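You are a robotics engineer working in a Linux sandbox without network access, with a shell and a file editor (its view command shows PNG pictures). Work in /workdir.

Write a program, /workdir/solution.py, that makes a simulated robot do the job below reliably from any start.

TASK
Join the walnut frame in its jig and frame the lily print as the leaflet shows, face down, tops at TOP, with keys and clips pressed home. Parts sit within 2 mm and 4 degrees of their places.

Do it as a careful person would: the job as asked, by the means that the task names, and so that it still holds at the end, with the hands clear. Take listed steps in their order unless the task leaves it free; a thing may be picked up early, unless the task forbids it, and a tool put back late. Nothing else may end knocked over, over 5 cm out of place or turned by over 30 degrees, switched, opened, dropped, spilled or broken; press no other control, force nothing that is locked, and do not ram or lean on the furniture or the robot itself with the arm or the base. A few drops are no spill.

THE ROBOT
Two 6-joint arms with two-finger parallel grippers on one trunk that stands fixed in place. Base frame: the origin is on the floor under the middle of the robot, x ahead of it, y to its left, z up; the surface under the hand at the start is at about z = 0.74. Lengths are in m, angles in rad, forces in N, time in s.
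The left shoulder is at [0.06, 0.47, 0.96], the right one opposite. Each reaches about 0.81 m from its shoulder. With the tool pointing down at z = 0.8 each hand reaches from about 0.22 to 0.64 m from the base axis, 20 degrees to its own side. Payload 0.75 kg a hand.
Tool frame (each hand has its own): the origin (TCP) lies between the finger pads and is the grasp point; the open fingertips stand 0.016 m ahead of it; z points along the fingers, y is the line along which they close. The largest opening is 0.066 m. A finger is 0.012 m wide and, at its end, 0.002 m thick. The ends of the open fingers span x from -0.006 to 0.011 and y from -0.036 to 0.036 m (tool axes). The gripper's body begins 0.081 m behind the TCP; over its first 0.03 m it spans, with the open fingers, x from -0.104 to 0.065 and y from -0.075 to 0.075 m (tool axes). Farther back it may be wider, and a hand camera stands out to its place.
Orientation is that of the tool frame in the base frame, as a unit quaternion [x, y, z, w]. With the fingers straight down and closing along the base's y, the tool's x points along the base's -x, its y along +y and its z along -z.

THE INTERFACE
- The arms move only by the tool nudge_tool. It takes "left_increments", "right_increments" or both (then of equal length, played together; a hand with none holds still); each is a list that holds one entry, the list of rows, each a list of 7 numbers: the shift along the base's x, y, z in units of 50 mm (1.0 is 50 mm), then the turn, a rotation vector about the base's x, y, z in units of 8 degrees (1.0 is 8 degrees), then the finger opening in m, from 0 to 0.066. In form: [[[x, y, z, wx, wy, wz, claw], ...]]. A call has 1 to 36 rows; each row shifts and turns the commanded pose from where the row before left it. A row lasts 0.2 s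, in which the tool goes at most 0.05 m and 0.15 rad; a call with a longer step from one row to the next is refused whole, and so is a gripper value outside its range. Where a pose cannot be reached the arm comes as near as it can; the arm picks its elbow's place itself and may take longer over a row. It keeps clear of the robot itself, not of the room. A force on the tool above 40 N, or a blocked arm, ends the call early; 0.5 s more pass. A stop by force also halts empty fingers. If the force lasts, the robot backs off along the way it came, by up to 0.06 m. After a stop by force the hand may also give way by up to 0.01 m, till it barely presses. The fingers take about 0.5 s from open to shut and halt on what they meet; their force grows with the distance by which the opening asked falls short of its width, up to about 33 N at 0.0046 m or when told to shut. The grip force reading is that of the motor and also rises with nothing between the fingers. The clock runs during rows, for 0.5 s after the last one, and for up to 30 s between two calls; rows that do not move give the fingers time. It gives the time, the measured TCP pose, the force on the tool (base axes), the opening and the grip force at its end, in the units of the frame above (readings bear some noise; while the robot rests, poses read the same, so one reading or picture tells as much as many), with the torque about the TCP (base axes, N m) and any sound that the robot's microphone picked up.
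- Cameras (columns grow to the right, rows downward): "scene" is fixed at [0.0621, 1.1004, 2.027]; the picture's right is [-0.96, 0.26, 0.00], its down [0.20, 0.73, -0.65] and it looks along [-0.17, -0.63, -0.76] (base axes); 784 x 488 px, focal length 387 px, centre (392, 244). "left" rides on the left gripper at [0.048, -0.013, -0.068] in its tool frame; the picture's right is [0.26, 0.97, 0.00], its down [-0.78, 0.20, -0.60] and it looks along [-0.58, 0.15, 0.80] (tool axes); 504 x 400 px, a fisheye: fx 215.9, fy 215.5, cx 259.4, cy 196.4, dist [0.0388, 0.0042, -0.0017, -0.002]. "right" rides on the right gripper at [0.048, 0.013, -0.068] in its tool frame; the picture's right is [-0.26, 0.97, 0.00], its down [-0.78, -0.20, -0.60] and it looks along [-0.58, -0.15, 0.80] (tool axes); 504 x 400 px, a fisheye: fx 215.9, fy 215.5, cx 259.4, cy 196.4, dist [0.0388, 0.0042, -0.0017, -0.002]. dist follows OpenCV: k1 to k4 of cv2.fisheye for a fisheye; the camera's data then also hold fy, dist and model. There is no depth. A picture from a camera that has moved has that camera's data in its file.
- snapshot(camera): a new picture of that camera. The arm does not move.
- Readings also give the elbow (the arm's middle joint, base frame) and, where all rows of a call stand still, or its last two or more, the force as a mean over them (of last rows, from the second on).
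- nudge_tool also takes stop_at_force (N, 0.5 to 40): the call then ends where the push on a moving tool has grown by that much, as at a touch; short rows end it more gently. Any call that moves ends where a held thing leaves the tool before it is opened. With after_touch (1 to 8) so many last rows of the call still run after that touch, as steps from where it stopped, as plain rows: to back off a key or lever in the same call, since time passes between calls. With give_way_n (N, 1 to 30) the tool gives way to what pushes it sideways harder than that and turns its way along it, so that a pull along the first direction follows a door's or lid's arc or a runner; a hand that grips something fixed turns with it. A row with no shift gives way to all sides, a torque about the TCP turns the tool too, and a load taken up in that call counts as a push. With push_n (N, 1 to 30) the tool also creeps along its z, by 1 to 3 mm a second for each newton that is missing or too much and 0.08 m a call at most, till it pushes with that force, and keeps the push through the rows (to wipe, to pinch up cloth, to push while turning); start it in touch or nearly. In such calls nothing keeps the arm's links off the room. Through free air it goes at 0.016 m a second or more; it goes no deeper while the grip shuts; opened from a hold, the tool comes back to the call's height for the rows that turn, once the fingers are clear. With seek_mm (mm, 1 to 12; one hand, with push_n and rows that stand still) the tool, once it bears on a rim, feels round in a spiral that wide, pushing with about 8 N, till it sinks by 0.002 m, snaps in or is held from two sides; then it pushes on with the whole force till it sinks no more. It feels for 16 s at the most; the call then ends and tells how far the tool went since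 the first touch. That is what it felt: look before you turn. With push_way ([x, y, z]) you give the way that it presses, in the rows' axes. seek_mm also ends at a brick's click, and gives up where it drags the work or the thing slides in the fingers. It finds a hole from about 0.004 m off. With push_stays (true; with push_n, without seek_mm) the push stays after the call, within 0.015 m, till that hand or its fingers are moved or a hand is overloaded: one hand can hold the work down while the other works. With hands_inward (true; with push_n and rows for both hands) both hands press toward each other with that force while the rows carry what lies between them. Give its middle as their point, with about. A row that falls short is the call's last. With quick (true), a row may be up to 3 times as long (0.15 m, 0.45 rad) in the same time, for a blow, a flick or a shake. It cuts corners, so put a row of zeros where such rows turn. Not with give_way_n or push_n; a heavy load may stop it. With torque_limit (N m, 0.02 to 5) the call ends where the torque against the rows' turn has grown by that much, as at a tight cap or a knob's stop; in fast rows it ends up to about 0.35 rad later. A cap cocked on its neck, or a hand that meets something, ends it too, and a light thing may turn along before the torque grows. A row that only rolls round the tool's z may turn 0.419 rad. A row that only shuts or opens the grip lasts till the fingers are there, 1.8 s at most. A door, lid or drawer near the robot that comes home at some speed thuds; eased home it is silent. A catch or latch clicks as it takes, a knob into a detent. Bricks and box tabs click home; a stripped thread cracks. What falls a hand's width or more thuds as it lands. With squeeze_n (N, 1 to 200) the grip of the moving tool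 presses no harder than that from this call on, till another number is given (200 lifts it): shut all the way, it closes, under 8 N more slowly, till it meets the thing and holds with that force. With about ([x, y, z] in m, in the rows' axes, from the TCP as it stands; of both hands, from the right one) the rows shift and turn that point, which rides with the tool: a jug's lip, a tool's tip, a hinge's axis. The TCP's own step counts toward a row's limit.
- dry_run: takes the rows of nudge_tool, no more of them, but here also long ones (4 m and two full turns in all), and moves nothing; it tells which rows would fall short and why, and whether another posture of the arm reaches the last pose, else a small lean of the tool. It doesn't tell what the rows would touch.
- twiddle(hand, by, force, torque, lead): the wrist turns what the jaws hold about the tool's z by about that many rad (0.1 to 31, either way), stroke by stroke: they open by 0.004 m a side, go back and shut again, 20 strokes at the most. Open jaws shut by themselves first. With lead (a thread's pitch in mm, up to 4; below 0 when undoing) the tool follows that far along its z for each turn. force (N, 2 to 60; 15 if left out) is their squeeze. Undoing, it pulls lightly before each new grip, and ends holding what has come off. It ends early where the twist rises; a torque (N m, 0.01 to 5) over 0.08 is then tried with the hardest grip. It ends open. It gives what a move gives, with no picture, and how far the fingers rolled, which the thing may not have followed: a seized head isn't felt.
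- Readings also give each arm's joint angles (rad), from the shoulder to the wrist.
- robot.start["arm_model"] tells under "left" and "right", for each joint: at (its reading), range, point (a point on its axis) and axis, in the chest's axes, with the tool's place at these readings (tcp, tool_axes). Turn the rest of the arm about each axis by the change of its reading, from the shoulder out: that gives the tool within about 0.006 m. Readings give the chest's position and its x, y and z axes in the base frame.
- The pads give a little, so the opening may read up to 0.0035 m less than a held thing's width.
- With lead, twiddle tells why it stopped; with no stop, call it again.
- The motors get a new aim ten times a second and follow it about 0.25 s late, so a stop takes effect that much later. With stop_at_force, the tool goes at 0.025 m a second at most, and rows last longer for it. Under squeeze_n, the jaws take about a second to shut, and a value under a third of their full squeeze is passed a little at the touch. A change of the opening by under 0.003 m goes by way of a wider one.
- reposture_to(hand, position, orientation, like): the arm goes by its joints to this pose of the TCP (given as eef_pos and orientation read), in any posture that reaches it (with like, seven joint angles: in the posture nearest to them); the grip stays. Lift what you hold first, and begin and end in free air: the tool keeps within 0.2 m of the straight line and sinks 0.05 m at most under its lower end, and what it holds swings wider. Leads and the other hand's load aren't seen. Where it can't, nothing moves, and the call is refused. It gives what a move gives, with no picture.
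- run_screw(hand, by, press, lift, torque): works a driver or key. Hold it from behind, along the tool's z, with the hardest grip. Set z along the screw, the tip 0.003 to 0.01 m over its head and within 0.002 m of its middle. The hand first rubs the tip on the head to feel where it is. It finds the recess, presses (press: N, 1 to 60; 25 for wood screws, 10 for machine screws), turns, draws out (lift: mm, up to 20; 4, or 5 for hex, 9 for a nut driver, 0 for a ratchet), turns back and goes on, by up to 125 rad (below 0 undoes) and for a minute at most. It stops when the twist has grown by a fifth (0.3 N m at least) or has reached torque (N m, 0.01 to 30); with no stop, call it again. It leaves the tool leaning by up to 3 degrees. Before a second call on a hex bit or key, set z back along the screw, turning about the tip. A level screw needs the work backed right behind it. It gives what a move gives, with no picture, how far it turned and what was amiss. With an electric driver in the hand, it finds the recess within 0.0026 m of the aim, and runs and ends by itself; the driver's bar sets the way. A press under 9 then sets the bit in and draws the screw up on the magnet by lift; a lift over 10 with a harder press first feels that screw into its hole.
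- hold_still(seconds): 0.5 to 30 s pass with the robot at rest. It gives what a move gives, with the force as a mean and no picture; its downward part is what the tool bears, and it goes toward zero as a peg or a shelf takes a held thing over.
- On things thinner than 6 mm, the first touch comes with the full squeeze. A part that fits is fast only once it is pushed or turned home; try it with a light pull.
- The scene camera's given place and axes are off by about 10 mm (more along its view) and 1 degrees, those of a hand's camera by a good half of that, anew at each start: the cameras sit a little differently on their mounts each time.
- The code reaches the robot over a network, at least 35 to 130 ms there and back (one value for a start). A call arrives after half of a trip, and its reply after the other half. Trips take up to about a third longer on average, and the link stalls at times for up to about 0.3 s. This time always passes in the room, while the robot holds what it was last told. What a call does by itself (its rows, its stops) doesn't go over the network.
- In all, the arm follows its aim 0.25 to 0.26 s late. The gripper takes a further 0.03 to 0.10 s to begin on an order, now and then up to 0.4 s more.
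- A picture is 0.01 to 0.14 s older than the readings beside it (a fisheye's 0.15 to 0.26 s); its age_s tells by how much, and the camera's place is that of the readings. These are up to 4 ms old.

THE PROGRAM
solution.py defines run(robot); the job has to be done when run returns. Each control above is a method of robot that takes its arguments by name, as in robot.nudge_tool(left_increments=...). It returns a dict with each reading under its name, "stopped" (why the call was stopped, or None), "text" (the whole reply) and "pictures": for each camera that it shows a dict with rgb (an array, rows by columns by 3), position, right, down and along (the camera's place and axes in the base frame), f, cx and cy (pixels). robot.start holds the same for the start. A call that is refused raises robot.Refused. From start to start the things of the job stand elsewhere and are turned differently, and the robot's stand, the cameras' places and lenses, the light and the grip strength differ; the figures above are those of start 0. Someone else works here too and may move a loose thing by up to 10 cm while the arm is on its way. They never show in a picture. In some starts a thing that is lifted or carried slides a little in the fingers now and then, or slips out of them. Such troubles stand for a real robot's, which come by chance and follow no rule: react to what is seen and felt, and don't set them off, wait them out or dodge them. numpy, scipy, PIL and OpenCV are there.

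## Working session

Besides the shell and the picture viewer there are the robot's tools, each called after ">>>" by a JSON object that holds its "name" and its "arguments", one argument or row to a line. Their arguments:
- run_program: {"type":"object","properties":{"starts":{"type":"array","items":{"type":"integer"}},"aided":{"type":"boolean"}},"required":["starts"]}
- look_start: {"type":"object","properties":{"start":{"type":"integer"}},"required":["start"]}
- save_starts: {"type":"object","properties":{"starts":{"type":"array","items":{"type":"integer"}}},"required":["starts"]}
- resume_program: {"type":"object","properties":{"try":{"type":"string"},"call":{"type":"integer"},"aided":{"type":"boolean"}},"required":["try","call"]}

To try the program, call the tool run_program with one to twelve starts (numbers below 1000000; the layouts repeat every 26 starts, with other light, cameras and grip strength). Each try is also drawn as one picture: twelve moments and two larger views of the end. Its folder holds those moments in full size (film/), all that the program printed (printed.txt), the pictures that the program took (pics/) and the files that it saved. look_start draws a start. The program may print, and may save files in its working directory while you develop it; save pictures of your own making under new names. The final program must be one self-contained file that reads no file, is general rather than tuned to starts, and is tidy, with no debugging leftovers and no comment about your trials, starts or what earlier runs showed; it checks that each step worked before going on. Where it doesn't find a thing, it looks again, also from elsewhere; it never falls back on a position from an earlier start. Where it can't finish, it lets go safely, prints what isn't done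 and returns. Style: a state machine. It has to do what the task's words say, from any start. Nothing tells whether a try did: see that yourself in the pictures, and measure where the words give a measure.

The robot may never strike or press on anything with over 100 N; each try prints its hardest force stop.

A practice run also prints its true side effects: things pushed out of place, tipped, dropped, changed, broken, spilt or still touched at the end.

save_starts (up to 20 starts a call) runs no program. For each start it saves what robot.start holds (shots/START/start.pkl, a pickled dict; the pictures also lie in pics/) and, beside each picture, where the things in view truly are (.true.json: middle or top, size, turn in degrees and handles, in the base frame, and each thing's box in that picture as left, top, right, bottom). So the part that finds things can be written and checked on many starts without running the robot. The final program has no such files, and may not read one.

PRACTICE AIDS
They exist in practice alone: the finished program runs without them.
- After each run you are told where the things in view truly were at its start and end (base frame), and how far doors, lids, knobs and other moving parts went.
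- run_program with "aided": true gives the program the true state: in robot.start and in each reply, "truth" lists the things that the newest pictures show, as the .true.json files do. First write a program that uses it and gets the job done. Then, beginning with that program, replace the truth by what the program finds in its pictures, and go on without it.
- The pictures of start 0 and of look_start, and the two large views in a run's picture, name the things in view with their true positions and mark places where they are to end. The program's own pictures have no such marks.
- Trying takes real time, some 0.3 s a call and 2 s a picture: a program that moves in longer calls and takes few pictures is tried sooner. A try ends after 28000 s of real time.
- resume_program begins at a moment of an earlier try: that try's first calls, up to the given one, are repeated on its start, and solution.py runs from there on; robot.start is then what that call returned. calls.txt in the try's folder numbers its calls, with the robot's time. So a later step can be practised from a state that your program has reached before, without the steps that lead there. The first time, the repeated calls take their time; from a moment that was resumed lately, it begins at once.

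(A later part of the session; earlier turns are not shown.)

```bash
cd /workdir && ls && wc -l src/*.py exp/devlog.py && cat mk.sh && cat src/a_kin.py src/b_shape.py
```

```text
__pycache__
cal.pkl
cal2.pkl
cal3.pkl
clipposes.pkl
ed.py
exp
fitfing.py
keyposes.pkl
lay.py
lay2.py
lay3.py
mk.sh
mounts.pkl
off.py
pics
runs
sf.py
shapefit.py
sheet.py
shots
solution.py
src
start0
t1.py
t10.py
t11.py
t12.py
t13.py
t14.py
t15.py
t16.py
t17.py
t18.py
t19.py
t2.py
t20.py
t21.py
t22.py
t23.py
t24.py
t25.py
t26.py
t27.py
t28.py
t29.py
t3.py
t30.py
t31.py
t4.py
t5.py
t6.py
t7.py
t8.py
t9.py
tools.py
v
  159 src/a_kin.py
  196 src/b_shape.py
  327 src/c_vision.py
  219 src/d_arm.py
  157 src/e_plan.py
  186 src/f_find.py
  225 src/g_bench.py
  184 src/h_job.py
   85 exp/devlog.py
 1738 total
#!/bin/bash
cd /workdir; cat src/*.py exp/devlog.py "$@" > solution.py; python3 -m py_compile solution.py
from collections import Counter, namedtuple
from functools import cached_property
from itertools import product

import cv2
import numpy as np
from scipy.linalg import block_diag
from scipy.spatial import ConvexHull
from scipy.spatial.transform import Rotation

HANDS = ("left", "right")
X, Y, Z = np.eye(3)


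# ---------------------------------------------------------------- geometry

def unit(v):
    v = np.asarray(v, float)
    return v / np.maximum(np.linalg.norm(v, axis=-1, keepdims=True), 1e-12)


def norm(v):
    return float(np.linalg.norm(v))


def rot(vector):
    return cv2.Rodrigues(np.asarray(vector, float))[0]


def rotvec(matrix):
    return Rotation.from_matrix(matrix[:3, :3]).as_rotvec()


def turn(axis, degrees):
    return rot(unit(axis) * np.radians(degrees))


def pose(position=(0, 0, 0), rotation=None):
    T = np.eye(4)
    T[:3, 3] = position
    if rotation is not None:
        T[:3, :3] = rotation
    return T


def inv(T):
    return pose(-T[:3, :3].T @ T[:3, 3], T[:3, :3].T)


def apply(T, points):
    return np.asarray(points, float) @ T[:3, :3].T + T[:3, 3]


def shifted(T, by):
    return pose(T[:3, 3] + np.asarray(by, float), T[:3, :3])


def nudged(T, by):
    """The pose shifted by by[:3] and turned about its own origin by by[3:]."""
    return pose(T[:3, 3] + by[:3], rot(by[3:]) @ T[:3, :3])


def difference(A, B):
    """The nudge that takes B to A."""
    return np.r_[A[:3, 3] - B[:3, 3], rotvec(A[:3, :3] @ B[:3, :3].T)]


def heading(T):
    return np.degrees(np.arctan2(T[1, 0], T[0, 0]))


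def flat(x, y, z, degrees=0.0):
    return pose((x, y, z), turn(Z, degrees))


def angle(a, b):
    return float(np.degrees(np.arccos(np.clip(unit(a) @ unit(b), -1, 1))))


def turned_about(T, point, rotation):
    return pose(point + rotation @ (T[:3, 3] - point), rotation @ T[:3, :3])


def between(A, B, t):
    return pose(A[:3, 3] + t * (B[:3, 3] - A[:3, 3]),
                rot(t * rotvec(B[:3, :3] @ A[:3, :3].T)) @ A[:3, :3])


def gap(A, B):
    """Distance (m) and angle (degrees) between two poses."""
    return norm(A[:3, 3] - B[:3, 3]), np.degrees(norm(rotvec(A[:3, :3] @ B[:3, :3].T)))


def tool_axes(along, closing):
    """Tool orientation with the fingers along one direction, closing along another."""
    z = unit(along)
    y = unit(np.asarray(closing, float) - z * np.dot(z, closing))
    return np.column_stack([np.cross(y, z), y, z])


# -------------------------------------------------------------- kinematics

class Kinematics:
    """Closed-form model of one arm: waist, shoulder, elbow and a spherical wrist."""

    UPPER, FORE, TOOL, KINK = 0.30585, 0.300, 0.1998, 0.19595

    def __init__(self, hand, start):
        model = start["arm_model"][hand]
        self.side = 1.0 if hand == "right" else -1.0
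        self.shoulder = np.round(np.array(start["chest position"]) + model["point"][1], 3)
        self.limits = np.delete(np.array(model["range"]), 2, axis=0)

    def frames(self, q):
        """Tool pose, and a point on and the direction of each joint's axis."""
        s = self.side
        waist = rot(Z * q[0] * s)
        elbow = self.shoulder + waist @ rot(Y * (q[1] + self.KINK)) @ Z * self.UPPER
        fore = waist @ rot(Y * (q[1] + q[2]))
        wrist = elbow + fore[:, 2] * self.FORE
        rolled = fore @ rot(Z * q[3] * s)
        bent = rolled @ rot(Y * q[4])
        tool = pose(wrist + bent[:, 2] * self.TOOL, bent @ rot(Z * q[5] * s))
        points = np.array([self.shoulder, self.shoulder, elbow, wrist, wrist, wrist])
        axes = np.array([Z * s, waist[:, 1], waist[:, 1], fore[:, 2] * s, rolled[:, 1], bent[:, 2] * s])
        return tool, points, axes

    def forward(self, q):
        return self.frames(q)[0]

    def jacobian(self, q):
        tool, points, axes = self.frames(q)
        return np.vstack([np.cross(axes, tool[:3, 3] - points).T, axes.T])

    def loads(self, q):
        """Torque of the links' weight about each joint."""
        tool, points, axes = self.frames(q)
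        torques = np.zeros(6)
        for weight, centre, joints in ((7.7, 0.34 * points[1] + 0.66 * points[2], 2),
                                       (7.2, 0.38 * points[2] + 0.62 * points[3], 3),
                                       (7.4, 0.5 * points[3] + 0.5 * tool[:3, 3], 5)):
            lever = centre - points[:joints]
            torques[:joints] += weight * (axes[:joints, 1] * lever[:, 0] - axes[:joints, 0] * lever[:, 1])
        return torques

    def inverse(self, T):
        """Joint angles for a tool pose, elbow up; None where it is out of reach."""
        d = T[:3, 3] - T[:3, 2] * self.TOOL - self.shoulder
        cosine = (d @ d - self.UPPER ** 2 - self.FORE ** 2) / (2 * self.UPPER * self.FORE)
        if abs(cosine) > 1:
            return None
        bend = np.arccos(cosine)
        azimuth = np.arctan2(d[1], d[0])
        lean = np.arctan2(np.hypot(d[0], d[1]), d[2])
        lean -= np.arctan2(self.FORE * np.sin(bend), self.UPPER + self.FORE * cosine)
        W = (rot(Z * azimuth) @ rot(Y * (lean + bend))).T @ T[:3, :3]
        return np.array([azimuth * self.side, lean - self.KINK, bend + self.KINK,
                         np.arctan2(W[1, 2], W[0, 2]) * self.side, np.arccos(np.clip(W[2, 2], -1, 1)),
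                         np.arctan2(W[2, 1], -W[2, 0]) * self.side])


# ------------------------------------------------------------------ shapes

MM = 1e-3


class Shape:
    """A rigid body made of convex solids (corners in mm), with points along its edges."""

    def __init__(self, solids, step, floor=None, tint=None):
        self.tint = tint
        self.corners = [np.array(solid, float) * MM for solid in solids]
        self.vertices = np.vstack(self.corners)
        self.low, self.high = self.vertices.min(axis=0), self.vertices.max(axis=0)
        self.middle, self.radius = (self.low + self.high) / 2, norm(self.high - self.low) / 2
        hulls = [ConvexHull(corners) for corners in self.corners]
        planes = [np.unique(np.round(hull.equations, 7) + 0.0, axis=0) for hull in hulls]
        self.stack = np.stack([np.resize(p, (max(map(len, planes)), 4)) for p in planes])
        points, tangents, faces, self.wires = [], [], [], []
        for hull in hulls:
            first = len(points)
            for i, triangle in enumerate(hull.simplices):
                for k, j in enumerate(hull.neighbors[i]):
                    normals = hull.equations[[i, j], :3]
                    if j < i or normals[0] @ normals[1] > 0.9999:
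                        continue
                    a, b = hull.points[np.delete(triangle, k)]
                    count = int(round(norm(b - a) / (step * MM)))
                    points += [a + (b - a) * (n + 0.5) / count for n in range(count)]
                    tangents += [unit(b - a)] * count
                    faces += [normals] * count
            self.wires.append(np.vstack([hull.points] + points[first:]))
        points, tangents, faces = np.array(points), np.array(tangents), np.array(faces)
        across = np.cross(tangents, faces[:, 0])
        filled = np.mean([self.depth(points + 0.1 * MM * (np.cos(t) * faces[:, 0] + np.sin(t) * across)) > 0
                          for t in (np.arange(36) + 0.37) * np.pi / 18], axis=0)
        keep = filled < 0.45
        skin = np.vstack([self.vertices, points[keep]])
        self.skin = skin[np.unique(np.round(skin / (max(step, 2) * MM)), axis=0, return_index=True)[1]]
        if floor is not None:
            # Where a body stands on something, its shadow blurs the edge.
            keep &= points[:, 2] > floor * MM
        self.points, self.tangents, self.faces = points[keep], tangents[keep], faces[keep]
        self.blunt = filled[keep] > 0.34

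    def with_hole(self, x, y, z, radius, count=24):
        """Adds the rim of a round hole in an upper face to the edges."""
        out = np.c_[arc(0, 0, 1, np.arange(count) * 360 / count), np.zeros(count)]
        self.points = np.vstack([self.points, ((x, y, z) + radius * out) * MM])
        self.tangents = np.vstack([self.tangents, np.cross(Z, out)])
        self.faces = np.vstack([self.faces, np.stack([np.tile(Z, (count, 1)), -out], axis=1)])
        self.blunt = np.r_[self.blunt, np.zeros(count, bool)]
        return self

    @cached_property
    def surface(self):
        """Points a millimetre apart just under the surface of a small body."""
        grid = np.stack(np.meshgrid(*[np.linspace(a + 0.5 * MM, b - 0.5 * MM, round((b - a) / (1.1 * MM)))
                                      for a, b in zip(self.low, self.high)]), axis=-1).reshape(-1, 3)
        depth = self.depth(grid)
        return grid[(depth > 0.1 * MM) & (depth < 1.3 * MM)]

    def depth(self, points):
        """How deep points lie in the body; outside, about minus their distance."""
        return -(self.stack[..., :3] @ points.T + self.stack[..., 3:]).max(axis=1).min(axis=0)

    def distance(self, points, limit):
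        """About how far the nearest of the points is from the body, up to a limit."""
        near = points[((points > self.low - limit) & (points < self.high + limit)).all(axis=1)]
        return min(limit, -self.depth(near).max()) if len(near) else limit

    def hides(self, eye, points, margin=-0.05 * MM):
        """Which of the points the body (grown by margin) hides from the eye."""
        height = (self.stack[..., :3] @ eye + self.stack[..., 3] - margin)[..., None]
        slope = self.stack[..., :3] @ (points - eye).T
        t = -height / np.where(np.abs(slope) < 1e-12, 1e-12, slope)
        enter = np.where(slope <= -1e-12, t, 0).max(axis=1, initial=0)
        leave = np.where(slope > -1e-12, t, 1).min(axis=1, initial=1)
        return (enter < leave).any(axis=0)

    def edges_seen(self, eye):
        """Indices of the edge points in view, and which of them lie on an outline."""
        facing = np.einsum("nfk,nk->nf", self.faces, unit(eye - self.points))
        outline = facing.min(axis=1) < 0
        index = np.flatnonzero((facing.max(axis=1) > 0) & (outline | ~self.blunt))
        index = index[~self.hides(eye, self.points[index])]
        return index, outline[index]


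def prism(outline, bottom, top):
    return [(x, y, z) for x, y in outline for z in (bottom, top)]


def block(x0, x1, y0, y1, z0, z1, chamfer=0.0):
    corners = prism([(x0, y0), (x1, y0), (x1, y1), (x0, y1)], z0, z1 - chamfer)
    if chamfer:
        corners += [(x, y, z1) for x in (x0 + chamfer, x1 - chamfer) for y in (y0 + chamfer, y1 - chamfer)]
    return corners


def arc(x, y, radius, degrees):
    return [(x + radius * np.cos(a), y + radius * np.sin(a)) for a in np.radians(degrees)]


def jig_solids():
    """Base, middle platform and the four corner fences; TOP is on the -x side."""
    solids = [block(-135, 135, -135, 135, 0, 16, 1), block(-70.5, 70.5, -70.5, 70.5, 16, 23.3, 0.5)]
    for quarter in range(4):
        for fence in (block(109, 121, -121, -46.5, 16, 30, 2.6), block(109, 121, 46.5, 121, 16, 30, 2.6)):
            solids.append(np.array(fence) @ turn(Z, 90 * quarter).T)
    return solids


def rail_solids():
    """A rail along x, back up, lip toward +y, with a half dovetail in each mitre."""
    along, inward = np.array([-1, 1]) / 2 ** 0.5, np.array([-1, -1]) / 2 ** 0.5
    waist = [np.array([91.5, -1]) + s * 3.2 * along for s in (-1, 1)]
    tail = [np.array([91.5, -1]) + s * 6.4 * along + 9.2 * inward for s in (-1, 1)]
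    outer, wall, lip = (107.5, -17), (80.5, 10), (73.5, 17)
    mirror = np.array([-1, 1])
    solids = [prism([outer, wall, wall * mirror, outer * mirror], 0, 8),
              prism([wall, lip, lip * mirror, wall * mirror], 0, 15),
              block(-tail[1][0], tail[1][0], -17, 10, 8, 24)]
    for side in (1, mirror):
        for outline in ([(tail[1][0], -17), (tail[0][0], -17), tail[0], tail[1]],
                        [(tail[0][0], -17), outer, waist[0], tail[0]],
                        [tail[1], waist[1], wall, (tail[1][0], 10)]):
            solids.append(prism(np.array(outline) * side, 8, 24))
    return solids


def key_solids():
    """A bow tie along x, about its middle, with a lead-in at its foot."""
    return [prism([(0, 3), (0, -3), (s * 9, 6), (s * 9, -6)], -5, 8)
            + [(0, 2.1, -8), (0, -2.1, -8), (s * 8.2, 5, -8), (s * 8.2, -5, -8)] for s in (1, -1)]


def clip_solids():
    """Plate with its tongue toward +x, grip block and pin, about the pin's root."""
    quarter, ring = np.linspace(0, 90, 4), np.arange(0, 360, 45)
    half = arc(-3.5, 2.3, 3.4, quarter + 90) + arc(20, 1.2, 3.8, quarter)
    return [prism(half + [(x, -y) for x, y in half], 0, 2.1), block(-5.7, 7.4, -3.7, 3.7, 2.1, 11.1),
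            prism(arc(0, 0, 2.5, ring), -4.6, 0) + [(x, y, -7) for x, y in arc(0, 0, 1.3, ring)]]


SLOTS = (2, 65, 129.5)


def board_solids():
    """The sheet board with its clip holder and the ribs of its three slots."""
    ribs = [block(slot + side - 4, slot + side + 4, -60, 60, 11, 33, 0.5) for slot in SLOTS for side in (-6, 6)]
    return [block(-155, 155, -110, 110, 0, 11, 0.5), block(-88.3, -45.4, -95, 95, 11, 19.5, 0.5)] + ribs


def sheet(thickness):
    """A sheet lying face down, its top toward -x."""
    return Shape([block(-79.5, 79.5, -79.5, 79.5, -thickness / 2, thickness / 2)], 3)


def finger_solids(side):
    """One finger of the shut gripper, in the tool frame."""
    blade = block(-1.3, 8.5, -0.2, 1.8, 16.3, 16.45) + [(-29, 7, -60), (-29, 20, -60), (23.5, 7, -60),
                                                       (20.5, 29, -45), (23.5, 29, -60)]
    root = [(-29, 7, -55), (23, 6, -38), (23, 27, -38), (33, 6, -48), (33, 32, -48), (33, 6, -66), (33, 33, -66),
            (-29, 6, -90), (-29, 33, -90)]
    return [np.array(solid) * (1, side, 1) for solid in (blade, root)]


JIG = Shape(jig_solids(), 6, floor=1)
RAIL = Shape(rail_solids(), 2, floor=1, tint="walnut").with_hole(0, -3.5, 24, 2.65)
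KEY = Shape(key_solids(), 1.2, tint="red")
CLIP = Shape(clip_solids(), 1.2, tint="brass")
BOARD = Shape(board_solids(), 6, floor=1)
TRAY = Shape([block(-130, 130, -120, 120, 0, 11, 0.5)], 6, floor=1)
PANE, PRINT, BACK = sheet(2), sheet(3), sheet(3.5)
FINGERS = {side: Shape(finger_solids(side), 4) for side in (1, -1)}
PALM = Shape([block(-22, 22, -77, 77, -120, -80), block(-106, -22, -27, 27, -145, -96),
              block(22, 67, -32, 32, -105, -68), block(-35, 35, -35, 35, -235, -120)], 10)
TIP = np.array([3.6, 0, 16.45]) * MM
WIDE_OPEN = 0.066
TABLE = 0.74


class Body:
    """A thing on the bench, or in a hand if its pose is given in the tool frame."""

    def __init__(self, shape, at):
        self.shape, self.pose = shape, at

    def __iter__(self):
        return iter((self.shape, self.pose))

    @property
    def middle(self):
        return apply(self.pose, self.shape.middle)
```

```bash
cd /workdir && cat src/d_arm.py exp/e9.py t31.py
```

```text
# -------------------------------------------------------------------- arms

class Setback(Exception):
    """A step did not work out; it may be tried again."""


class Arm:
    """One arm and its camera. Poses are true ones, joint angles are as the motors read them."""

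    SAG = np.array([0, 3.1, 2.1, 8, 6, 0]) * 1e-3            # rad per N m of the links' weight
    FRICTION = np.array([2, 12, 7, 2.5, 2.3, 2.5]) * 1e-3    # rad by which a joint trails its aim
    ROW_TIME, ROW_SHIFT, ROW_TURN = 0.2, 0.048, 8.3

    def __init__(self, robot, hand):
        self.robot, self.hand = robot, hand
        self.model = Kinematics(hand, robot.start)
        self.side = -self.model.side
        self.offsets, self.flex, self.base = np.zeros(6), np.zeros(6), pose()
        self.cast = np.zeros(3, np.float32)
        self.take(robot.start)
        self.opening = WIDE_OPEN
        picture = robot.start["pictures"][hand]
        self.lens = Lens(picture)
        self.mount = inv(self.model.forward(self.joints)) @ pose(picture["position"],
                                                                 tool_axes(picture["along"], picture["down"]))
        self.aim = self.model.forward(self.at_ease(self.joints))

    def take(self, reply):
        self.reply = reply
        self.width = reply[self.hand + "_grip_width"]
        self.force = np.array(reply.get(self.hand + "_mean force", reply[self.hand + "_contact_force"]))
        # The tool's position reads more finely than the joints do.
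        coarse = np.delete(reply[self.hand + "_joint angles"], 2)
        missing = reply[self.hand + "_eef_pos"] - self.model.forward(coarse)[:3, 3]
        J = self.model.jacobian(coarse)[:3]
        self.joints = coarse + J.T @ np.linalg.solve(J @ J.T + 0.002 * np.eye(3), missing)

    @property
    def tool(self):
        return self.tool_at(self.joints)

    def tool_at(self, joints):
        return self.base @ self.model.forward(joints + self.offsets + self.flex * self.model.loads(joints))

    def joints_for(self, T):
        """Joint angles for a tool pose; None where the arm cannot work in it."""
        true = self.model.inverse(inv(self.base) @ T)
        if true is None:
            return None
        q = true - self.offsets
        q = q - self.flex * self.model.loads(q)
        within = (q > self.model.limits[:, 0] + 0.05) & (q < self.model.limits[:, 1] - 0.05)
        return q if within.all() and q[2] > 0.42 and q[4] > 0.3 else None

    def strain(self, T):
        """How awkward a pose is: 0 in the middle of the arm's range, 1 near its end."""
        q = self.joints_for(T)
        if q is None:
            return np.inf
        room = np.minimum(q - self.model.limits[:, 0], self.model.limits[:, 1] - q).min()
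        return max((1.05 - q[2]) / 0.45, (0.8 - q[4]) / 0.35, (0.5 - room) / 0.32, 0) ** 2

    def at_ease(self, joints):
        """The aim at which the joints rest at these angles without straining against friction."""
        return joints - self.SAG * self.model.loads(joints)

    def play(self, aims, **options):
        """Sends the tool's aim through these poses, a row or more for each."""
        rows = []
        for aim in aims:
            distance, degrees = gap(self.aim, aim)
            count = int(max(distance / self.ROW_SHIFT, degrees / self.ROW_TURN)) + 1
            step = difference(aim, self.aim) / count / np.repeat([0.05, np.radians(8)], 3)
            rows += [step.tolist() + [float(self.opening)]] * count
            self.aim = aim
        for first in range(0, len(rows), 36):
            self.take(self.robot.nudge_tool(**{self.hand + "_increments": [rows[first:first + 36]]}, **options))
            cut_short = self.reply["stopped"] or "stopped in row" in self.reply["text"] or "out of reach" in self.reply["text"]
            if cut_short or "push_n" in options:
                self.aim = self.model.forward(self.at_ease(self.joints))
            if cut_short and not options:
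                raise Setback("the %s arm was stopped on its way" % self.hand)

    def reset_aim(self):
        """In free air: tells the arm its aim outright, after calls that have moved it by themselves."""
        self.aim = self.model.forward(self.at_ease(self.joints))
        self.take(self.robot.reposture_to(hand=self.hand, position=self.aim[:3, 3].tolist(),
                                          orientation=Rotation.from_matrix(self.aim[:3, :3]).as_quat().tolist(),
                                          like=np.insert(self.joints, 2, 0).tolist()))

    def follow(self, path, speed):
        """Runs along a dense list of joint angles, leading each joint by what its friction takes."""
        path = np.array(path)
        poses = [self.model.forward(q) for q in path]
        steps = np.array([gap(a, b) for a, b in zip(poses, poses[1:])])
        turns = np.maximum(np.radians(steps[:, 1]), 0.7 * np.abs(np.diff(path, axis=0)).max(axis=1))
        clock = np.r_[0, np.cumsum(np.maximum(steps[:, 0] / speed, turns / min(0.65, 6 * speed)) + 1e-9)]
        count = int(clock[-1] / self.ROW_TIME) + 3
        pace = np.minimum(np.minimum(np.arange(count) + 1, (count - np.arange(count) - 0.5) * 0.8), 2)
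        times = np.cumsum(pace) / pace.sum() * clock[-1]
        lead, last, aims = np.zeros(6), path[0], []
        for q in np.array([np.interp(times, clock, joint) for joint in path.T]).T:
            lead, last = np.clip(lead + (q - last) / 0.002, -1, 1), q
            aims.append(self.model.forward(self.at_ease(q) + lead * self.FRICTION))
        self.play(aims + [aims[-1], self.model.forward(self.at_ease(path[-1]))])

    def straight(self, poses):
        """Joint angles along straight lines through the poses; None where the arm cannot follow."""
        path = [self.joints_for(poses[0])]
        for A, B in zip(poses, poses[1:]):
            distance, degrees = gap(A, B)
            count = int(max(distance / 0.01, degrees / 4)) + 1
            path += [self.joints_for(between(A, B, (n + 1) / count)) for n in range(count)]
        path = path[1:] if path[0] is None else path
        if any(q is None for q in path) or np.abs(np.diff(path, axis=0)).max(initial=0) > 0.6:
            return None
        return path

    def line(self, *poses, speed=0.06):
        path = self.straight([self.tool, *poses])
        if path is None:
            raise Setback("the %s arm cannot reach that far" % self.hand)
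        self.follow([self.joints] + path, speed)

    def settle(self, T, within=0.6 * MM, point=TIP, tries=6):
        """Works a point of the tool onto its place at pose T, in small corrections."""
        goal, trim = self.joints_for(T), np.zeros(3)
        for attempt in range(tries):
            error = apply(T, point) - apply(self.tool, point)
            if goal is None or norm(error * (1, 1, 0.7)) < within * (1 + 0.1 * attempt):
                break
            trim = np.clip(trim + 0.3 * error, -3 * MM, 3 * MM)
            ease = self.at_ease(goal)
            lead = 0.55 * self.FRICTION * np.clip((goal - self.joints) / 0.0015, -1, 1)
            self.play([shifted(self.model.forward(q), trim) for q in (ease + lead, ease)])

    def drag(self, by):
        """Shifts the tool against a resistance, each step making up for what the last one fell short."""
        start, count = self.tool[:3, 3], int(norm(by) / 0.02) + 1
        for share in [*np.arange(1, count + 1) / count, 1]:
            step = start + share * by - self.tool[:3, 3]
            self.play([shifted(self.aim, step * n / 4) for n in (1, 2, 3, 4)])

    def set_opening(self, opening, **options):
        rows = int(abs(opening - self.width) / 0.03) + 1
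        self.opening = opening
        self.play([self.aim] * rows, **options)

    def look(self):
        return View(self.robot.snapshot(camera=self.hand)["pictures"][self.hand]["rgb"], self)


class Calibration:
    """Finds by how much an arm's readings are off, from sightings of slabs that lie flat on the bench."""

    SPREAD = np.r_[[0.03] * 3, [0.07] * 3,                     # joint offsets
                   1e-6, 0.0015, 0.002, 0.008, 0.008, 1e-6,    # bending under the links' weight
                   0.005, 0.005, 0.003, 0.006, 0.006, 1e-6]    # pose of the shoulder

    def __init__(self, arm, views):
        self.arm = arm
        self.mount, certainty = fit_mount(views, arm.mount)
        arm.mount = self.mount
        self.prior = block_diag(np.diag(1 / self.SPREAD ** 2), certainty)
        self.values = np.zeros(24)
        self.sightings, self.places = [], []

    def add(self, view, fit, place):
        """Notes a fit of slab number `place`, or of a new slab if that is None, and returns its number."""
        if place is None:
            place = len(self.places)
            self.places.append(flat(*fit.pose[:2, 3], TABLE, heading(fit.pose)))
        shake = self.twists(np.eye(3), view.camera[:3, 3], fit.pose[:3, 3]) * spread(0.5, 0.5, 0.1, 0.1)
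        self.sightings.append((view.joints, inv(view.camera) @ fit.pose, place,
                               np.linalg.inv(2 * fit.covariance + shake @ shake.T)))
        return place

    @staticmethod
    def twists(axes, origin, point):
        """How a pose at the point moves with shifts along, and turns about, axes through the origin."""
        return np.block([[axes, np.cross(axes.T, point - origin).T], [np.zeros_like(axes), axes]])

    def motion(self, joints, point):
        """How a pose that rides with the camera moves with each calibration value."""
        arm, loads = self.arm, self.arm.model.loads(joints)
        tool, origins, axes = arm.model.frames(joints + arm.offsets + arm.flex * loads)
        by_joint = np.vstack([np.cross(axes, point - origins).T, axes.T])
        return np.hstack([by_joint, by_joint * loads, self.twists(np.eye(3), arm.model.shoulder, point),
                          self.twists(tool[:3, :3], (tool @ arm.mount)[:3, 3], point)])

    def solve(self):
        arm, size = self.arm, 24 + 3 * len(self.places)
        for robust in (1e4, 200, 30, 30):
            H, g = np.eye(size), np.zeros(size)
            H[:24, :24], g[:24] = self.prior, self.prior @ self.values
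            self.misfits = []
            for joints, seen, place, information in self.sightings:
                tool = arm.tool_at(joints)
                slab = tool @ arm.mount @ seen
                error = difference(slab, self.places[place])
                J = np.zeros((6, size))
                J[:, :24] = self.motion(joints, slab[:3, 3])
                J[[0, 1, 5], 24 + 3 * place + np.arange(3)] = -1
                self.misfits.append(error @ information @ error)
                weighted = J.T @ information / (1 + self.misfits[-1] / robust)
                H, g = H + weighted @ J, g + weighted @ error
                # The fingertips lie within some millimetres of where they are read.
                J = self.motion(joints, tool[:3, 3])[:3, :18]
                weighted = J.T / (0.004 ** 2 * len(self.sightings))
                H[:18, :18] += weighted @ J
                g[:18] += weighted @ (tool - arm.model.forward(joints))[:3, 3]
            step = -np.linalg.solve(H, g)
            self.values += step[:24]
            self.places = [nudged(T, np.r_[by[:2], 0, 0, 0, by[2]]) for T, by in zip(self.places, step[24:].reshape(-1, 3))]
            arm.offsets, arm.flex = self.values[:6].copy(), self.values[6:12].copy()
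            arm.base = nudged(pose(arm.model.shoulder), self.values[12:18]) @ pose(-arm.model.shoulder)
            arm.mount = nudged(self.mount, self.values[18:])
def run(robot):
    job,_=make(robot,Job);rng=np.random.default_rng(1);a=job.right
    for p,lean in(((.42,-.4,.8),0),((.52,-.1,.8),20)):
        T=viewpoint(a,np.array(p),.1,lean);T[:3,3]=p;a.reset_aim();a.follow(list(np.linspace(a.joints,a.joints_for(T),30)),.2);q=a.joints_for(T)
        for i in range(45):
            hold=(1,2,4)[i%3];STATE['tag']=hold
            lead=rng.choice([-1,1],6)*(a.FRICTION*rng.uniform(.7,1.7,6)+rng.uniform(0,5,6))
            a.play([a.model.forward(a.at_ease(q)+lead)]*hold+[a.model.forward(a.at_ease(q))]*(i%2))
from off import *
import off
def plays(run):
    f=open(f'runs/{run}/plays.pkl','rb');L=[]
    while 1:
        try: L.append(pickle.load(f))
        except Exception: return L
if __name__=='__main__':
  a=off._A['right'];ims=[]
  for run in('016_start0','016_start5'):
    L=[p for p in plays(run) if p['who'][0]=='run']
    for half in(L[:45],L[45:]):
        lead=np.array([p['aims'][1]-a.at_ease(p['q']) for p in half])*1e3;dq=np.array([p['q']-p['q0'] for p in half])*1e3
        last=np.array([p['aims'][-1]-a.at_ease(p['q']) for p in half])*1e3
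        tau=np.array([-a.model.jacobian(p['q']).T@np.r_[p['F'],p['M']] for p in half])
        hold=np.array([p['tag'] if len(p['aims'])>p['tag']+1 else 9 for p in half])
        print(run,a.model.loads(half[0]['q']))
        for j in range(6):
            A=np.c_[tau[:,j],np.ones(45)];c=np.linalg.lstsq(A,last[:,j],rcond=None)[0]
            o='  j%d mrad/Nm %.2f off %.1f res %.1f | '%(j,*c,np.std(last[:,j]-A@c))
            for h in(1,2,4,9):
                o+=' h%d'%h
                for s in(1,-1):
                    m=(hold==h)&(dq[:,j]*s>1);o+=' %.1f(%.1f,%d)'%(lead[m,j].mean(),lead[m,j].std(),m.sum()) if m.any() else ' -'
            m=(hold==9)&(abs(dq[:,j])>1);print(o,'tau %.2f %.2f'%(abs(tau[m,j]).mean(),abs(tau[m,j]).std()))
```

```bash
cd /workdir && cat src/c_vision.py
```

```text
# ------------------------------------------------------------------ vision

class Lens:
    """A hand camera's fisheye."""

    def __init__(self, picture):
        self.focal = np.array([picture["f"], picture["fy"]])
        self.centre = np.array([picture["cx"], picture["cy"]])
        self.terms = np.r_[np.array(picture["dist"])[::-1], 1.0]
        rows, columns = picture["rgb"].shape[:2]
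        self.grid = np.stack(np.meshgrid(np.arange(columns), np.arange(rows)), axis=-1)
        self.field = (np.linalg.norm(self.grid - self.centre, axis=-1) < 0.48 * columns).astype(np.float32)
        self.field[:3] = self.field[-3:] = self.field[:, :3] = self.field[:, -3:] = 0

    def project(self, points):
        radius = np.hypot(points[..., 0], points[..., 1]) + 1e-12
        theta = np.arctan2(radius, points[..., 2])
        bent = theta * np.polyval(self.terms, np.minimum(theta, 1.45) ** 2)
        return points[..., :2] * (bent / radius)[..., None] * self.focal + self.centre

    def rays(self, pixels):
        plane = (np.asarray(pixels, float) - self.centre) / self.focal
        theta = bent = np.linalg.norm(plane, axis=-1, keepdims=True) + 1e-12
        for _ in range(5):
            theta = bent / np.polyval(self.terms, theta ** 2)
        return np.concatenate([plane * np.sin(theta) / bent, np.cos(theta)], axis=-1)


def sample(image, pixels, smooth=cv2.INTER_LINEAR):
    """The image's values at fractional pixels; zero outside it."""
    shape = pixels.shape[:-1] + image.shape[2:]
    if not pixels.size:
        return np.zeros(shape, np.float32)
    grid = pixels.reshape(len(pixels), -1, 2).astype(np.float32)
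    return cv2.remap(image, grid, None, smooth).reshape(shape)


def blur(image, sigma):
    return cv2.GaussianBlur(image.astype(np.float32), (0, 0), sigma)


def grown(mask, pixels):
    return cv2.dilate(mask.astype(np.uint8), cv2.getStructuringElement(cv2.MORPH_ELLIPSE, (2 * pixels + 1,) * 2)) > 0


def find_edges(image, pixels, normals, reach, favour=None):
    """Offset along each normal to the best edge within reach, and its strength (0 for none)."""
    steps = np.arange(-reach - 1, reach + 1.01, 0.5)
    line = pixels[:, None] + steps[:, None] * normals[:, None]
    beside = (normals[:, ::-1] * (1, -1))[:, None]
    profile = sum(sample(image, line + side * beside, cv2.INTER_CUBIC) for side in (-1, 0, 1)) / 3
    change = profile[:, 2:] - profile[:, :-2]
    strength = np.linalg.norm(change, axis=2) / 3 ** 0.5
    inner = strength[:, 1:-1]
    merit = inner * (inner > strength[:, :-2]) * (inner >= strength[:, 2:]) * np.exp(-(steps[2:-2] / reach) ** 2)
    if favour is not None:
        merit = merit * favour(line[:, 2:-2], change[:, 1:-1])
    rows, best = np.arange(len(pixels)), merit.argmax(axis=1)
    before, peak, after = (strength[rows, best + k] for k in range(3))
    offset = steps[best + 2] + np.clip(0.25 * (before - after) / np.minimum(before - 2 * peak + after, -1e-6), -1, 1)
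    return offset, np.where((merit[rows, best] > 0) & (peak > 2), peak, 0)


class View:
    """One picture of a hand camera, with the arm's posture at that moment."""

    def __init__(self, rgb, arm):
        self.rgb, self.arm, self.lens = rgb, arm, arm.lens
        self.joints, self.width = arm.joints, arm.width
        self.image = blur(255 * (rgb / np.float32(255)) ** 0.75, 0.7)
        self.logs = np.log(blur(rgb, 0.7) + 4)
        self.locate()

    def locate(self):
        """Takes the camera's pose, and what the fingers cover, from the arm's calibration."""
        self.tool, self.tints = self.arm.tool_at(self.joints), {}
        self.camera = self.tool @ self.arm.mount
        self.fingers = [(FINGERS[side], self.tool @ pose(Y * side * self.width / 2)) for side in (1, -1)]
        self.clear = self.lens.field * ~grown(self.cover(self.fingers), 2)

    def pixels(self, points):
        return self.lens.project(apply(inv(self.camera), points))

    def rays(self, pixels):
        return self.lens.rays(pixels) @ self.camera[:3, :3].T

    def on_level(self, pixels, height):
        rays = self.rays(pixels)
        return self.camera[:3, 3] + rays * (height - self.camera[2, 3]) / np.minimum(rays[..., 2:], -1e-3)

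    def sees(self, points, hiders=()):
        seen = sample(self.lens.field, self.pixels(points)) > 0.99
        for other, at in [*self.fingers, *hiders]:
            seen[seen] = ~other.hides(apply(inv(at), self.camera[:3, 3]), apply(inv(at), points[seen]), 0.8 * MM)
        return seen

    def cover(self, bodies):
        """The pixels that the (shape, pose) pairs cover."""
        mask = np.zeros(self.rgb.shape[:2], np.uint8)
        for shape, T in bodies:
            for wire in shape.wires:
                outline = cv2.convexHull(np.round(self.pixels(apply(T, wire)) * 16).astype(np.int32))
                cv2.fillConvexPoly(mask, outline, 1, shift=4)
        return mask > 0

    def colour(self, shape, T):
        shown = self.cover([(shape, T)]) & (self.clear > 0)
        return np.median(self.logs[shown], axis=0) if shown.any() else self.arm.cast

    def set_cast(self, cast):
        self.arm.cast, self.tints = np.float32(cast), {}

    def tint(self, name):
        """How much each pixel looks like the named material, from 0 to 1."""
        if name not in self.tints:
            logs = self.logs - self.arm.cast
            self.tints[name] = TINTS[name](logs[..., 0] - logs[..., 1], logs[..., 1] - logs[..., 2], logs[..., 0])
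        return self.tints[name]

    def edge_points(self, shape, T, hiders=()):
        """The shape's edge points in view: indices, pixels, outward normals and outline flags."""
        index, outline = shape.edges_seen(apply(inv(T), self.camera[:3, 3]))
        points = apply(T, shape.points[index])
        seen = self.sees(points, hiders)
        index, outline, points = index[seen], outline[seen], points[seen]
        pixels = self.pixels(points)
        normals = unit(self.pixels(points + 1e-4 * shape.tangents[index] @ T[:3, :3].T) - pixels)[:, ::-1] * (1, -1)
        outward = self.pixels(points + 1e-4 * shape.faces[index].sum(axis=1) @ T[:3, :3].T) - pixels
        return index, pixels, normals * np.where((outward * normals).sum(axis=1) < 0, -1, 1)[:, None], outline

    def slopes(self, points, normals):
        """Pixels gained along each normal per metre of the point's shift along x, y and z."""
        pixels = self.pixels(points)
        return np.stack([((self.pixels(points + 1e-5 * axis) - pixels) * normals).sum(axis=1) / 1e-5
                         for axis in (X, Y, Z)], axis=1)


def ramp(values, none, full):
    return np.clip((values - none) / (full - none), 0, 1).astype(np.float32)


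# From log(R / G), log(G / B) and log(R), each taken relative to the jig's pale wood.
TINTS = {
    "wood": lambda red, yellow, light: ramp(red, -0.17, -0.08),
    "bench": lambda red, yellow, light: ramp(red, -0.08, -0.17) * ramp(light, -1.3, -0.9),
    "walnut": lambda red, yellow, light: (ramp(red - 0.7 * yellow - 0.05 * light, 0.07, 0.15) * ramp(red, -0.12, -0.02)
                                          * ramp(red - yellow, 0.55, 0.4) * ramp(light, -2.2, -1.7)),
    "red": lambda red, yellow, light: ramp(red - 0.8 * yellow, 0.3, 0.48) * ramp(light, -2.2, -1.7),
    "brass": lambda red, yellow, light: (ramp(yellow - 1.3 * red, 0.1, 0.3) * ramp(yellow, 0, 0.15)
                                         * ramp(red, -0.25, -0.15) * ramp(light, -2.0, -1.4)),
}


class Fit:
    """A shape's pose, refined on the edges in some views.

    spread holds how far the pose may stray from the guess along and about the axes of a frame;
    slack is how far the cameras may be off from one another."""

    def __init__(self, shape, guess, views, spread, reaches, hiders=(), tint=None, axes=None, slack=0.7 * MM,
                 stress=None):
        self.pose = guess
        axes = np.kron(np.eye(2), np.eye(3) if axes is None else axes[:3, :3])
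        prior = np.eye(6 + 3 * len(views)) / (slack if len(views) > 1 else 1e-7) ** 2
        prior[:6, :6] = axes @ np.diag(1 / np.square(spread)) @ axes.T
        drifts = np.zeros((len(views), 3))
        for reach in reaches:
            parts = [self.measure(shape, view, drift, reach, hiders, tint, stress) for view, drift in zip(views, drifts)]
            offsets, weights = (np.concatenate([part[k] for part in parts]) for k in (1, 2))
            J = np.hstack([np.vstack([part[0] for part in parts]), block_diag(*[part[0][:, :3] for part in parts])])
            strayed = np.r_[difference(self.pose, guess), drifts.ravel()]
            step = np.zeros(len(prior))
            for scale in (0.7, 0.4, 0.3):
                weighted = J.T * 2 * weights / (1 + ((offsets - J @ step) / (scale * reach)) ** 2)
                step = np.linalg.solve(weighted @ J + prior, weighted @ offsets - prior @ strayed)
            self.pose, drifts = nudged(self.pose, step[:6]), drifts + step[6:].reshape(-1, 3)
        self.covariance = np.linalg.inv(weighted @ J + prior)[:6, :6]
        self.count = len(offsets)
        self.support = float(np.sum(np.minimum(2 * weights, 1) * np.exp(-((offsets - J @ step) / 0.7) ** 2)))
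        self.score = self.support / (self.count + 5)

    def measure(self, shape, view, drift, reach, hiders, tint, stress):
        T = shifted(self.pose, drift)
        index, pixels, normals, outline = view.edge_points(shape, T, hiders)

        def tinted(line, _):
            inside, outside = (sample(view.tint(tint), line + side * normals[:, None]) for side in (-1.5, 1.5))
            return 0.05 + 0.25 * inside + np.maximum(inside - outside, 0) * outline[:, None]

        offsets, strength = find_edges(view.image, pixels, normals, reach, tinted if tint else None)
        points = apply(T, shape.points[index])
        slopes = view.slopes(points, normals)
        weights = np.minimum(strength / 8, 1) * (1 if stress is None else stress(points))
        return np.hstack([slopes, np.cross(points - T[:3, 3], slopes)]), offsets, weights


def spread(across, up, tilt, spin):
    """Standard deviations for a fit: across and along z in mm, about the other axes and about z in degrees."""
    return np.r_[across * MM, across * MM, up * MM, np.radians([tilt, tilt, spin])]


class Chart:
    """A grid on a level plane, onto which views are laid."""

    def __init__(self, middle, half, cell):
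        self.cell = cell
        steps = np.arange(-round(half / cell), round(half / cell) + 1) * cell
        self.points = np.stack(np.meshgrid(steps, steps, [0.0], indexing="ij"), axis=-1)[:, :, 0] + middle

    def lay(self, views, tint):
        """From -1 where the views agree that a cell lacks the tint, to 1 where they agree that it has it."""
        total, weight = 0, 0.2
        for view in views:
            pixels = view.pixels(self.points)
            seen = sample(view.clear, pixels)
            total, weight = total + (2 * sample(view.tint(tint), pixels) - 1) * seen, weight + seen
        return total / weight

    def under(self, bodies):
        """The cells that lie within the bodies' bounds."""
        covered = np.zeros(self.points.shape[:2], bool)
        for shape, T in bodies:
            local = apply(inv(T), self.points)[..., :2]
            covered |= ((local > shape.low[:2]) & (local < shape.high[:2])).all(axis=-1)
        return covered

    def search(self, values, pattern, half, headings, count, apart):
        """The best places for a pattern, a function of its own x and y, as (merit, pose)."""
        steps = np.arange(-round(half / self.cell), round(half / self.cell) + 1) * self.cell
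        x, y = np.meshgrid(steps, steps, indexing="ij")
        merits = np.array([cv2.filter2D(values.astype(np.float32), -1,
                                        pattern(x * np.cos(a) + y * np.sin(a), y * np.cos(a) - x * np.sin(a)),
                                        borderType=cv2.BORDER_CONSTANT) for a in np.radians(headings)])
        best, found = merits.max(axis=0), []
        for _ in range(count):
            cell = np.unravel_index(best.argmax(), best.shape)
            T = flat(*self.points[cell], headings[merits[:, cell[0], cell[1]].argmax()])
            found.append((float(best[cell]), T))
            best[(np.abs(apply(inv(T), self.points)[..., :2]) < apart).all(axis=-1)] = -np.inf
        return found


def rim_pattern(length, width, inner, outer):
    """Favours a band inside a rectangle's edge over a band around it."""
    def pattern(x, y):
        out = np.maximum(np.abs(x) - length / 2, np.abs(y) - width / 2)
        inside, around = (out <= 0) & (out > -inner), (out > 0) & (out < outer)
        return inside / inside.sum() - around / around.sum()
    return pattern


def align_slab(view, shape, guess):
    """Draws a wooden slab's outline onto the border between wood and bench."""
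    corners = shape.corners[0]
    half, top = corners.max(axis=0)[:2], corners[:, 2].max()
    side = np.linspace(-1, 1, 25)
    ring = np.vstack([np.c_[side, side * 0 + s][:, ::order] for s in (-1, 1) for order in (1, -1)])
    wood = (2 * view.tint("wood") - 1) * view.clear
    scale, eye = np.r_[[0.01] * 3, [0.05] * 3], view.camera[:3, 3]

    def placed(x):
        return shifted(turned_about(guess, eye, rot(x[3:] * scale[3:])), x[:3] * scale[:3])

    x = np.zeros(6)
    for sigma, band in ((6, 0.011), (3, 0.006), (1.5, 0.003)):
        soft = blur(wood, sigma)
        rings = np.array([np.c_[ring * (half + out), np.full(len(ring), z)]
                          for out, z in ((-band, top), (band, top), (band, 0))])

        def misses(x):
            inside, above, below = sample(soft, view.pixels(apply(placed(x), rings)))
            return np.r_[np.sqrt(2.2 - inside + np.minimum(above, below)), 0.8 * x]

        for _ in range(8):
            here = misses(x)
            J = np.stack([(misses(x + step) - misses(x - step)) / (0.08 * sigma) for step in 0.04 * sigma * np.eye(6)], 1)
            step = -np.linalg.solve(J.T @ J, J.T @ here)
            x = min((x + share * step for share in (0, 0.15, 0.4, 1)), key=lambda x: norm(misses(x)))
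    return placed(x)


FINGER_EDGES = np.array([[(-1.25, -0.18, 16.45), (-27.32, 7.05, -55)],
                         [(-1.25, -0.18, 16.45), (8.45, -0.18, 16.45)],
                         [(8.45, 1.82, 16.45), (18.54, 24.61, -35)]]) * MM


def fit_mount(views, stated):
    """The camera's true pose on the gripper, from the fingers' outlines, with its information matrix."""
    lens = views[0].lens
    counts = (22, 7, 22)
    along = np.vstack([np.linspace(a, b, n + 2)[1:-1] for (a, b), n in zip(FINGER_EDGES, counts)])
    tangents = np.repeat(unit(FINGER_EDGES[:, 1] - FINGER_EDGES[:, 0]), counts, axis=0)
    core = np.c_[np.full(len(along), TIP[0]), np.zeros(len(along)), np.minimum(along[:, 2], 0)]

    def both(mount, points, width):
        points = points + Y * width / 2
        return lens.project(apply(inv(mount), np.vstack([points, points * (1, -1, 1)])))

    def outline(mount, width):
        pixels = both(mount, along, width)
        normals = unit(both(mount, along + 1e-4 * tangents, width) - pixels)[:, ::-1] * (1, -1)
        return pixels, normals * np.sign(((pixels - both(mount, core, width)) * normals).sum(axis=1))[:, None]

    light = blur(np.mean([np.log(view.rgb.max(axis=2) + 10.0) for view in views
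                          if abs(view.width - views[0].width) < MM], axis=0), 1.5)

    def contrast(mount):
        pixels, normals = outline(mount, views[0].width)
        return np.clip(sample(light, pixels + 3 * normals) - sample(light, pixels - 3 * normals), -0.5, 0.5).sum()

    steps = np.arange(-14, 14.1, 2) * MM
    mount = max((shifted(stated, by) for by in list(product(steps, repeat=3))[::2]), key=contrast)
    prior = np.diag(1 / spread(5, 5, 0.4, 0.4) ** 2)
    for reach in (7, 5, 4, 3, 2, 1.5, 1.5):
        information, pull = prior.copy(), -prior @ difference(mount, stated)
        for view in views:
            pixels, normals = outline(mount, view.width)
            offsets, strength = find_edges(view.image, pixels, normals, reach, lambda _, change: change.sum(axis=2) > 0)
            J = np.stack([((both(nudged(mount, step), along, view.width) - pixels) * normals).sum(axis=1) / 1e-6
                          for step in 1e-6 * np.eye(6)], axis=1)
            usable = (strength > 5) & (sample(lens.field, pixels) > 0.99)
            weighted = J.T * usable * 4 / len(views) / (1 + (offsets / (0.3 * reach)) ** 2)
            information, pull = information + weighted @ J, pull + weighted @ offsets
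        mount = nudged(mount, np.linalg.solve(information, pull))
    return mount, information
```

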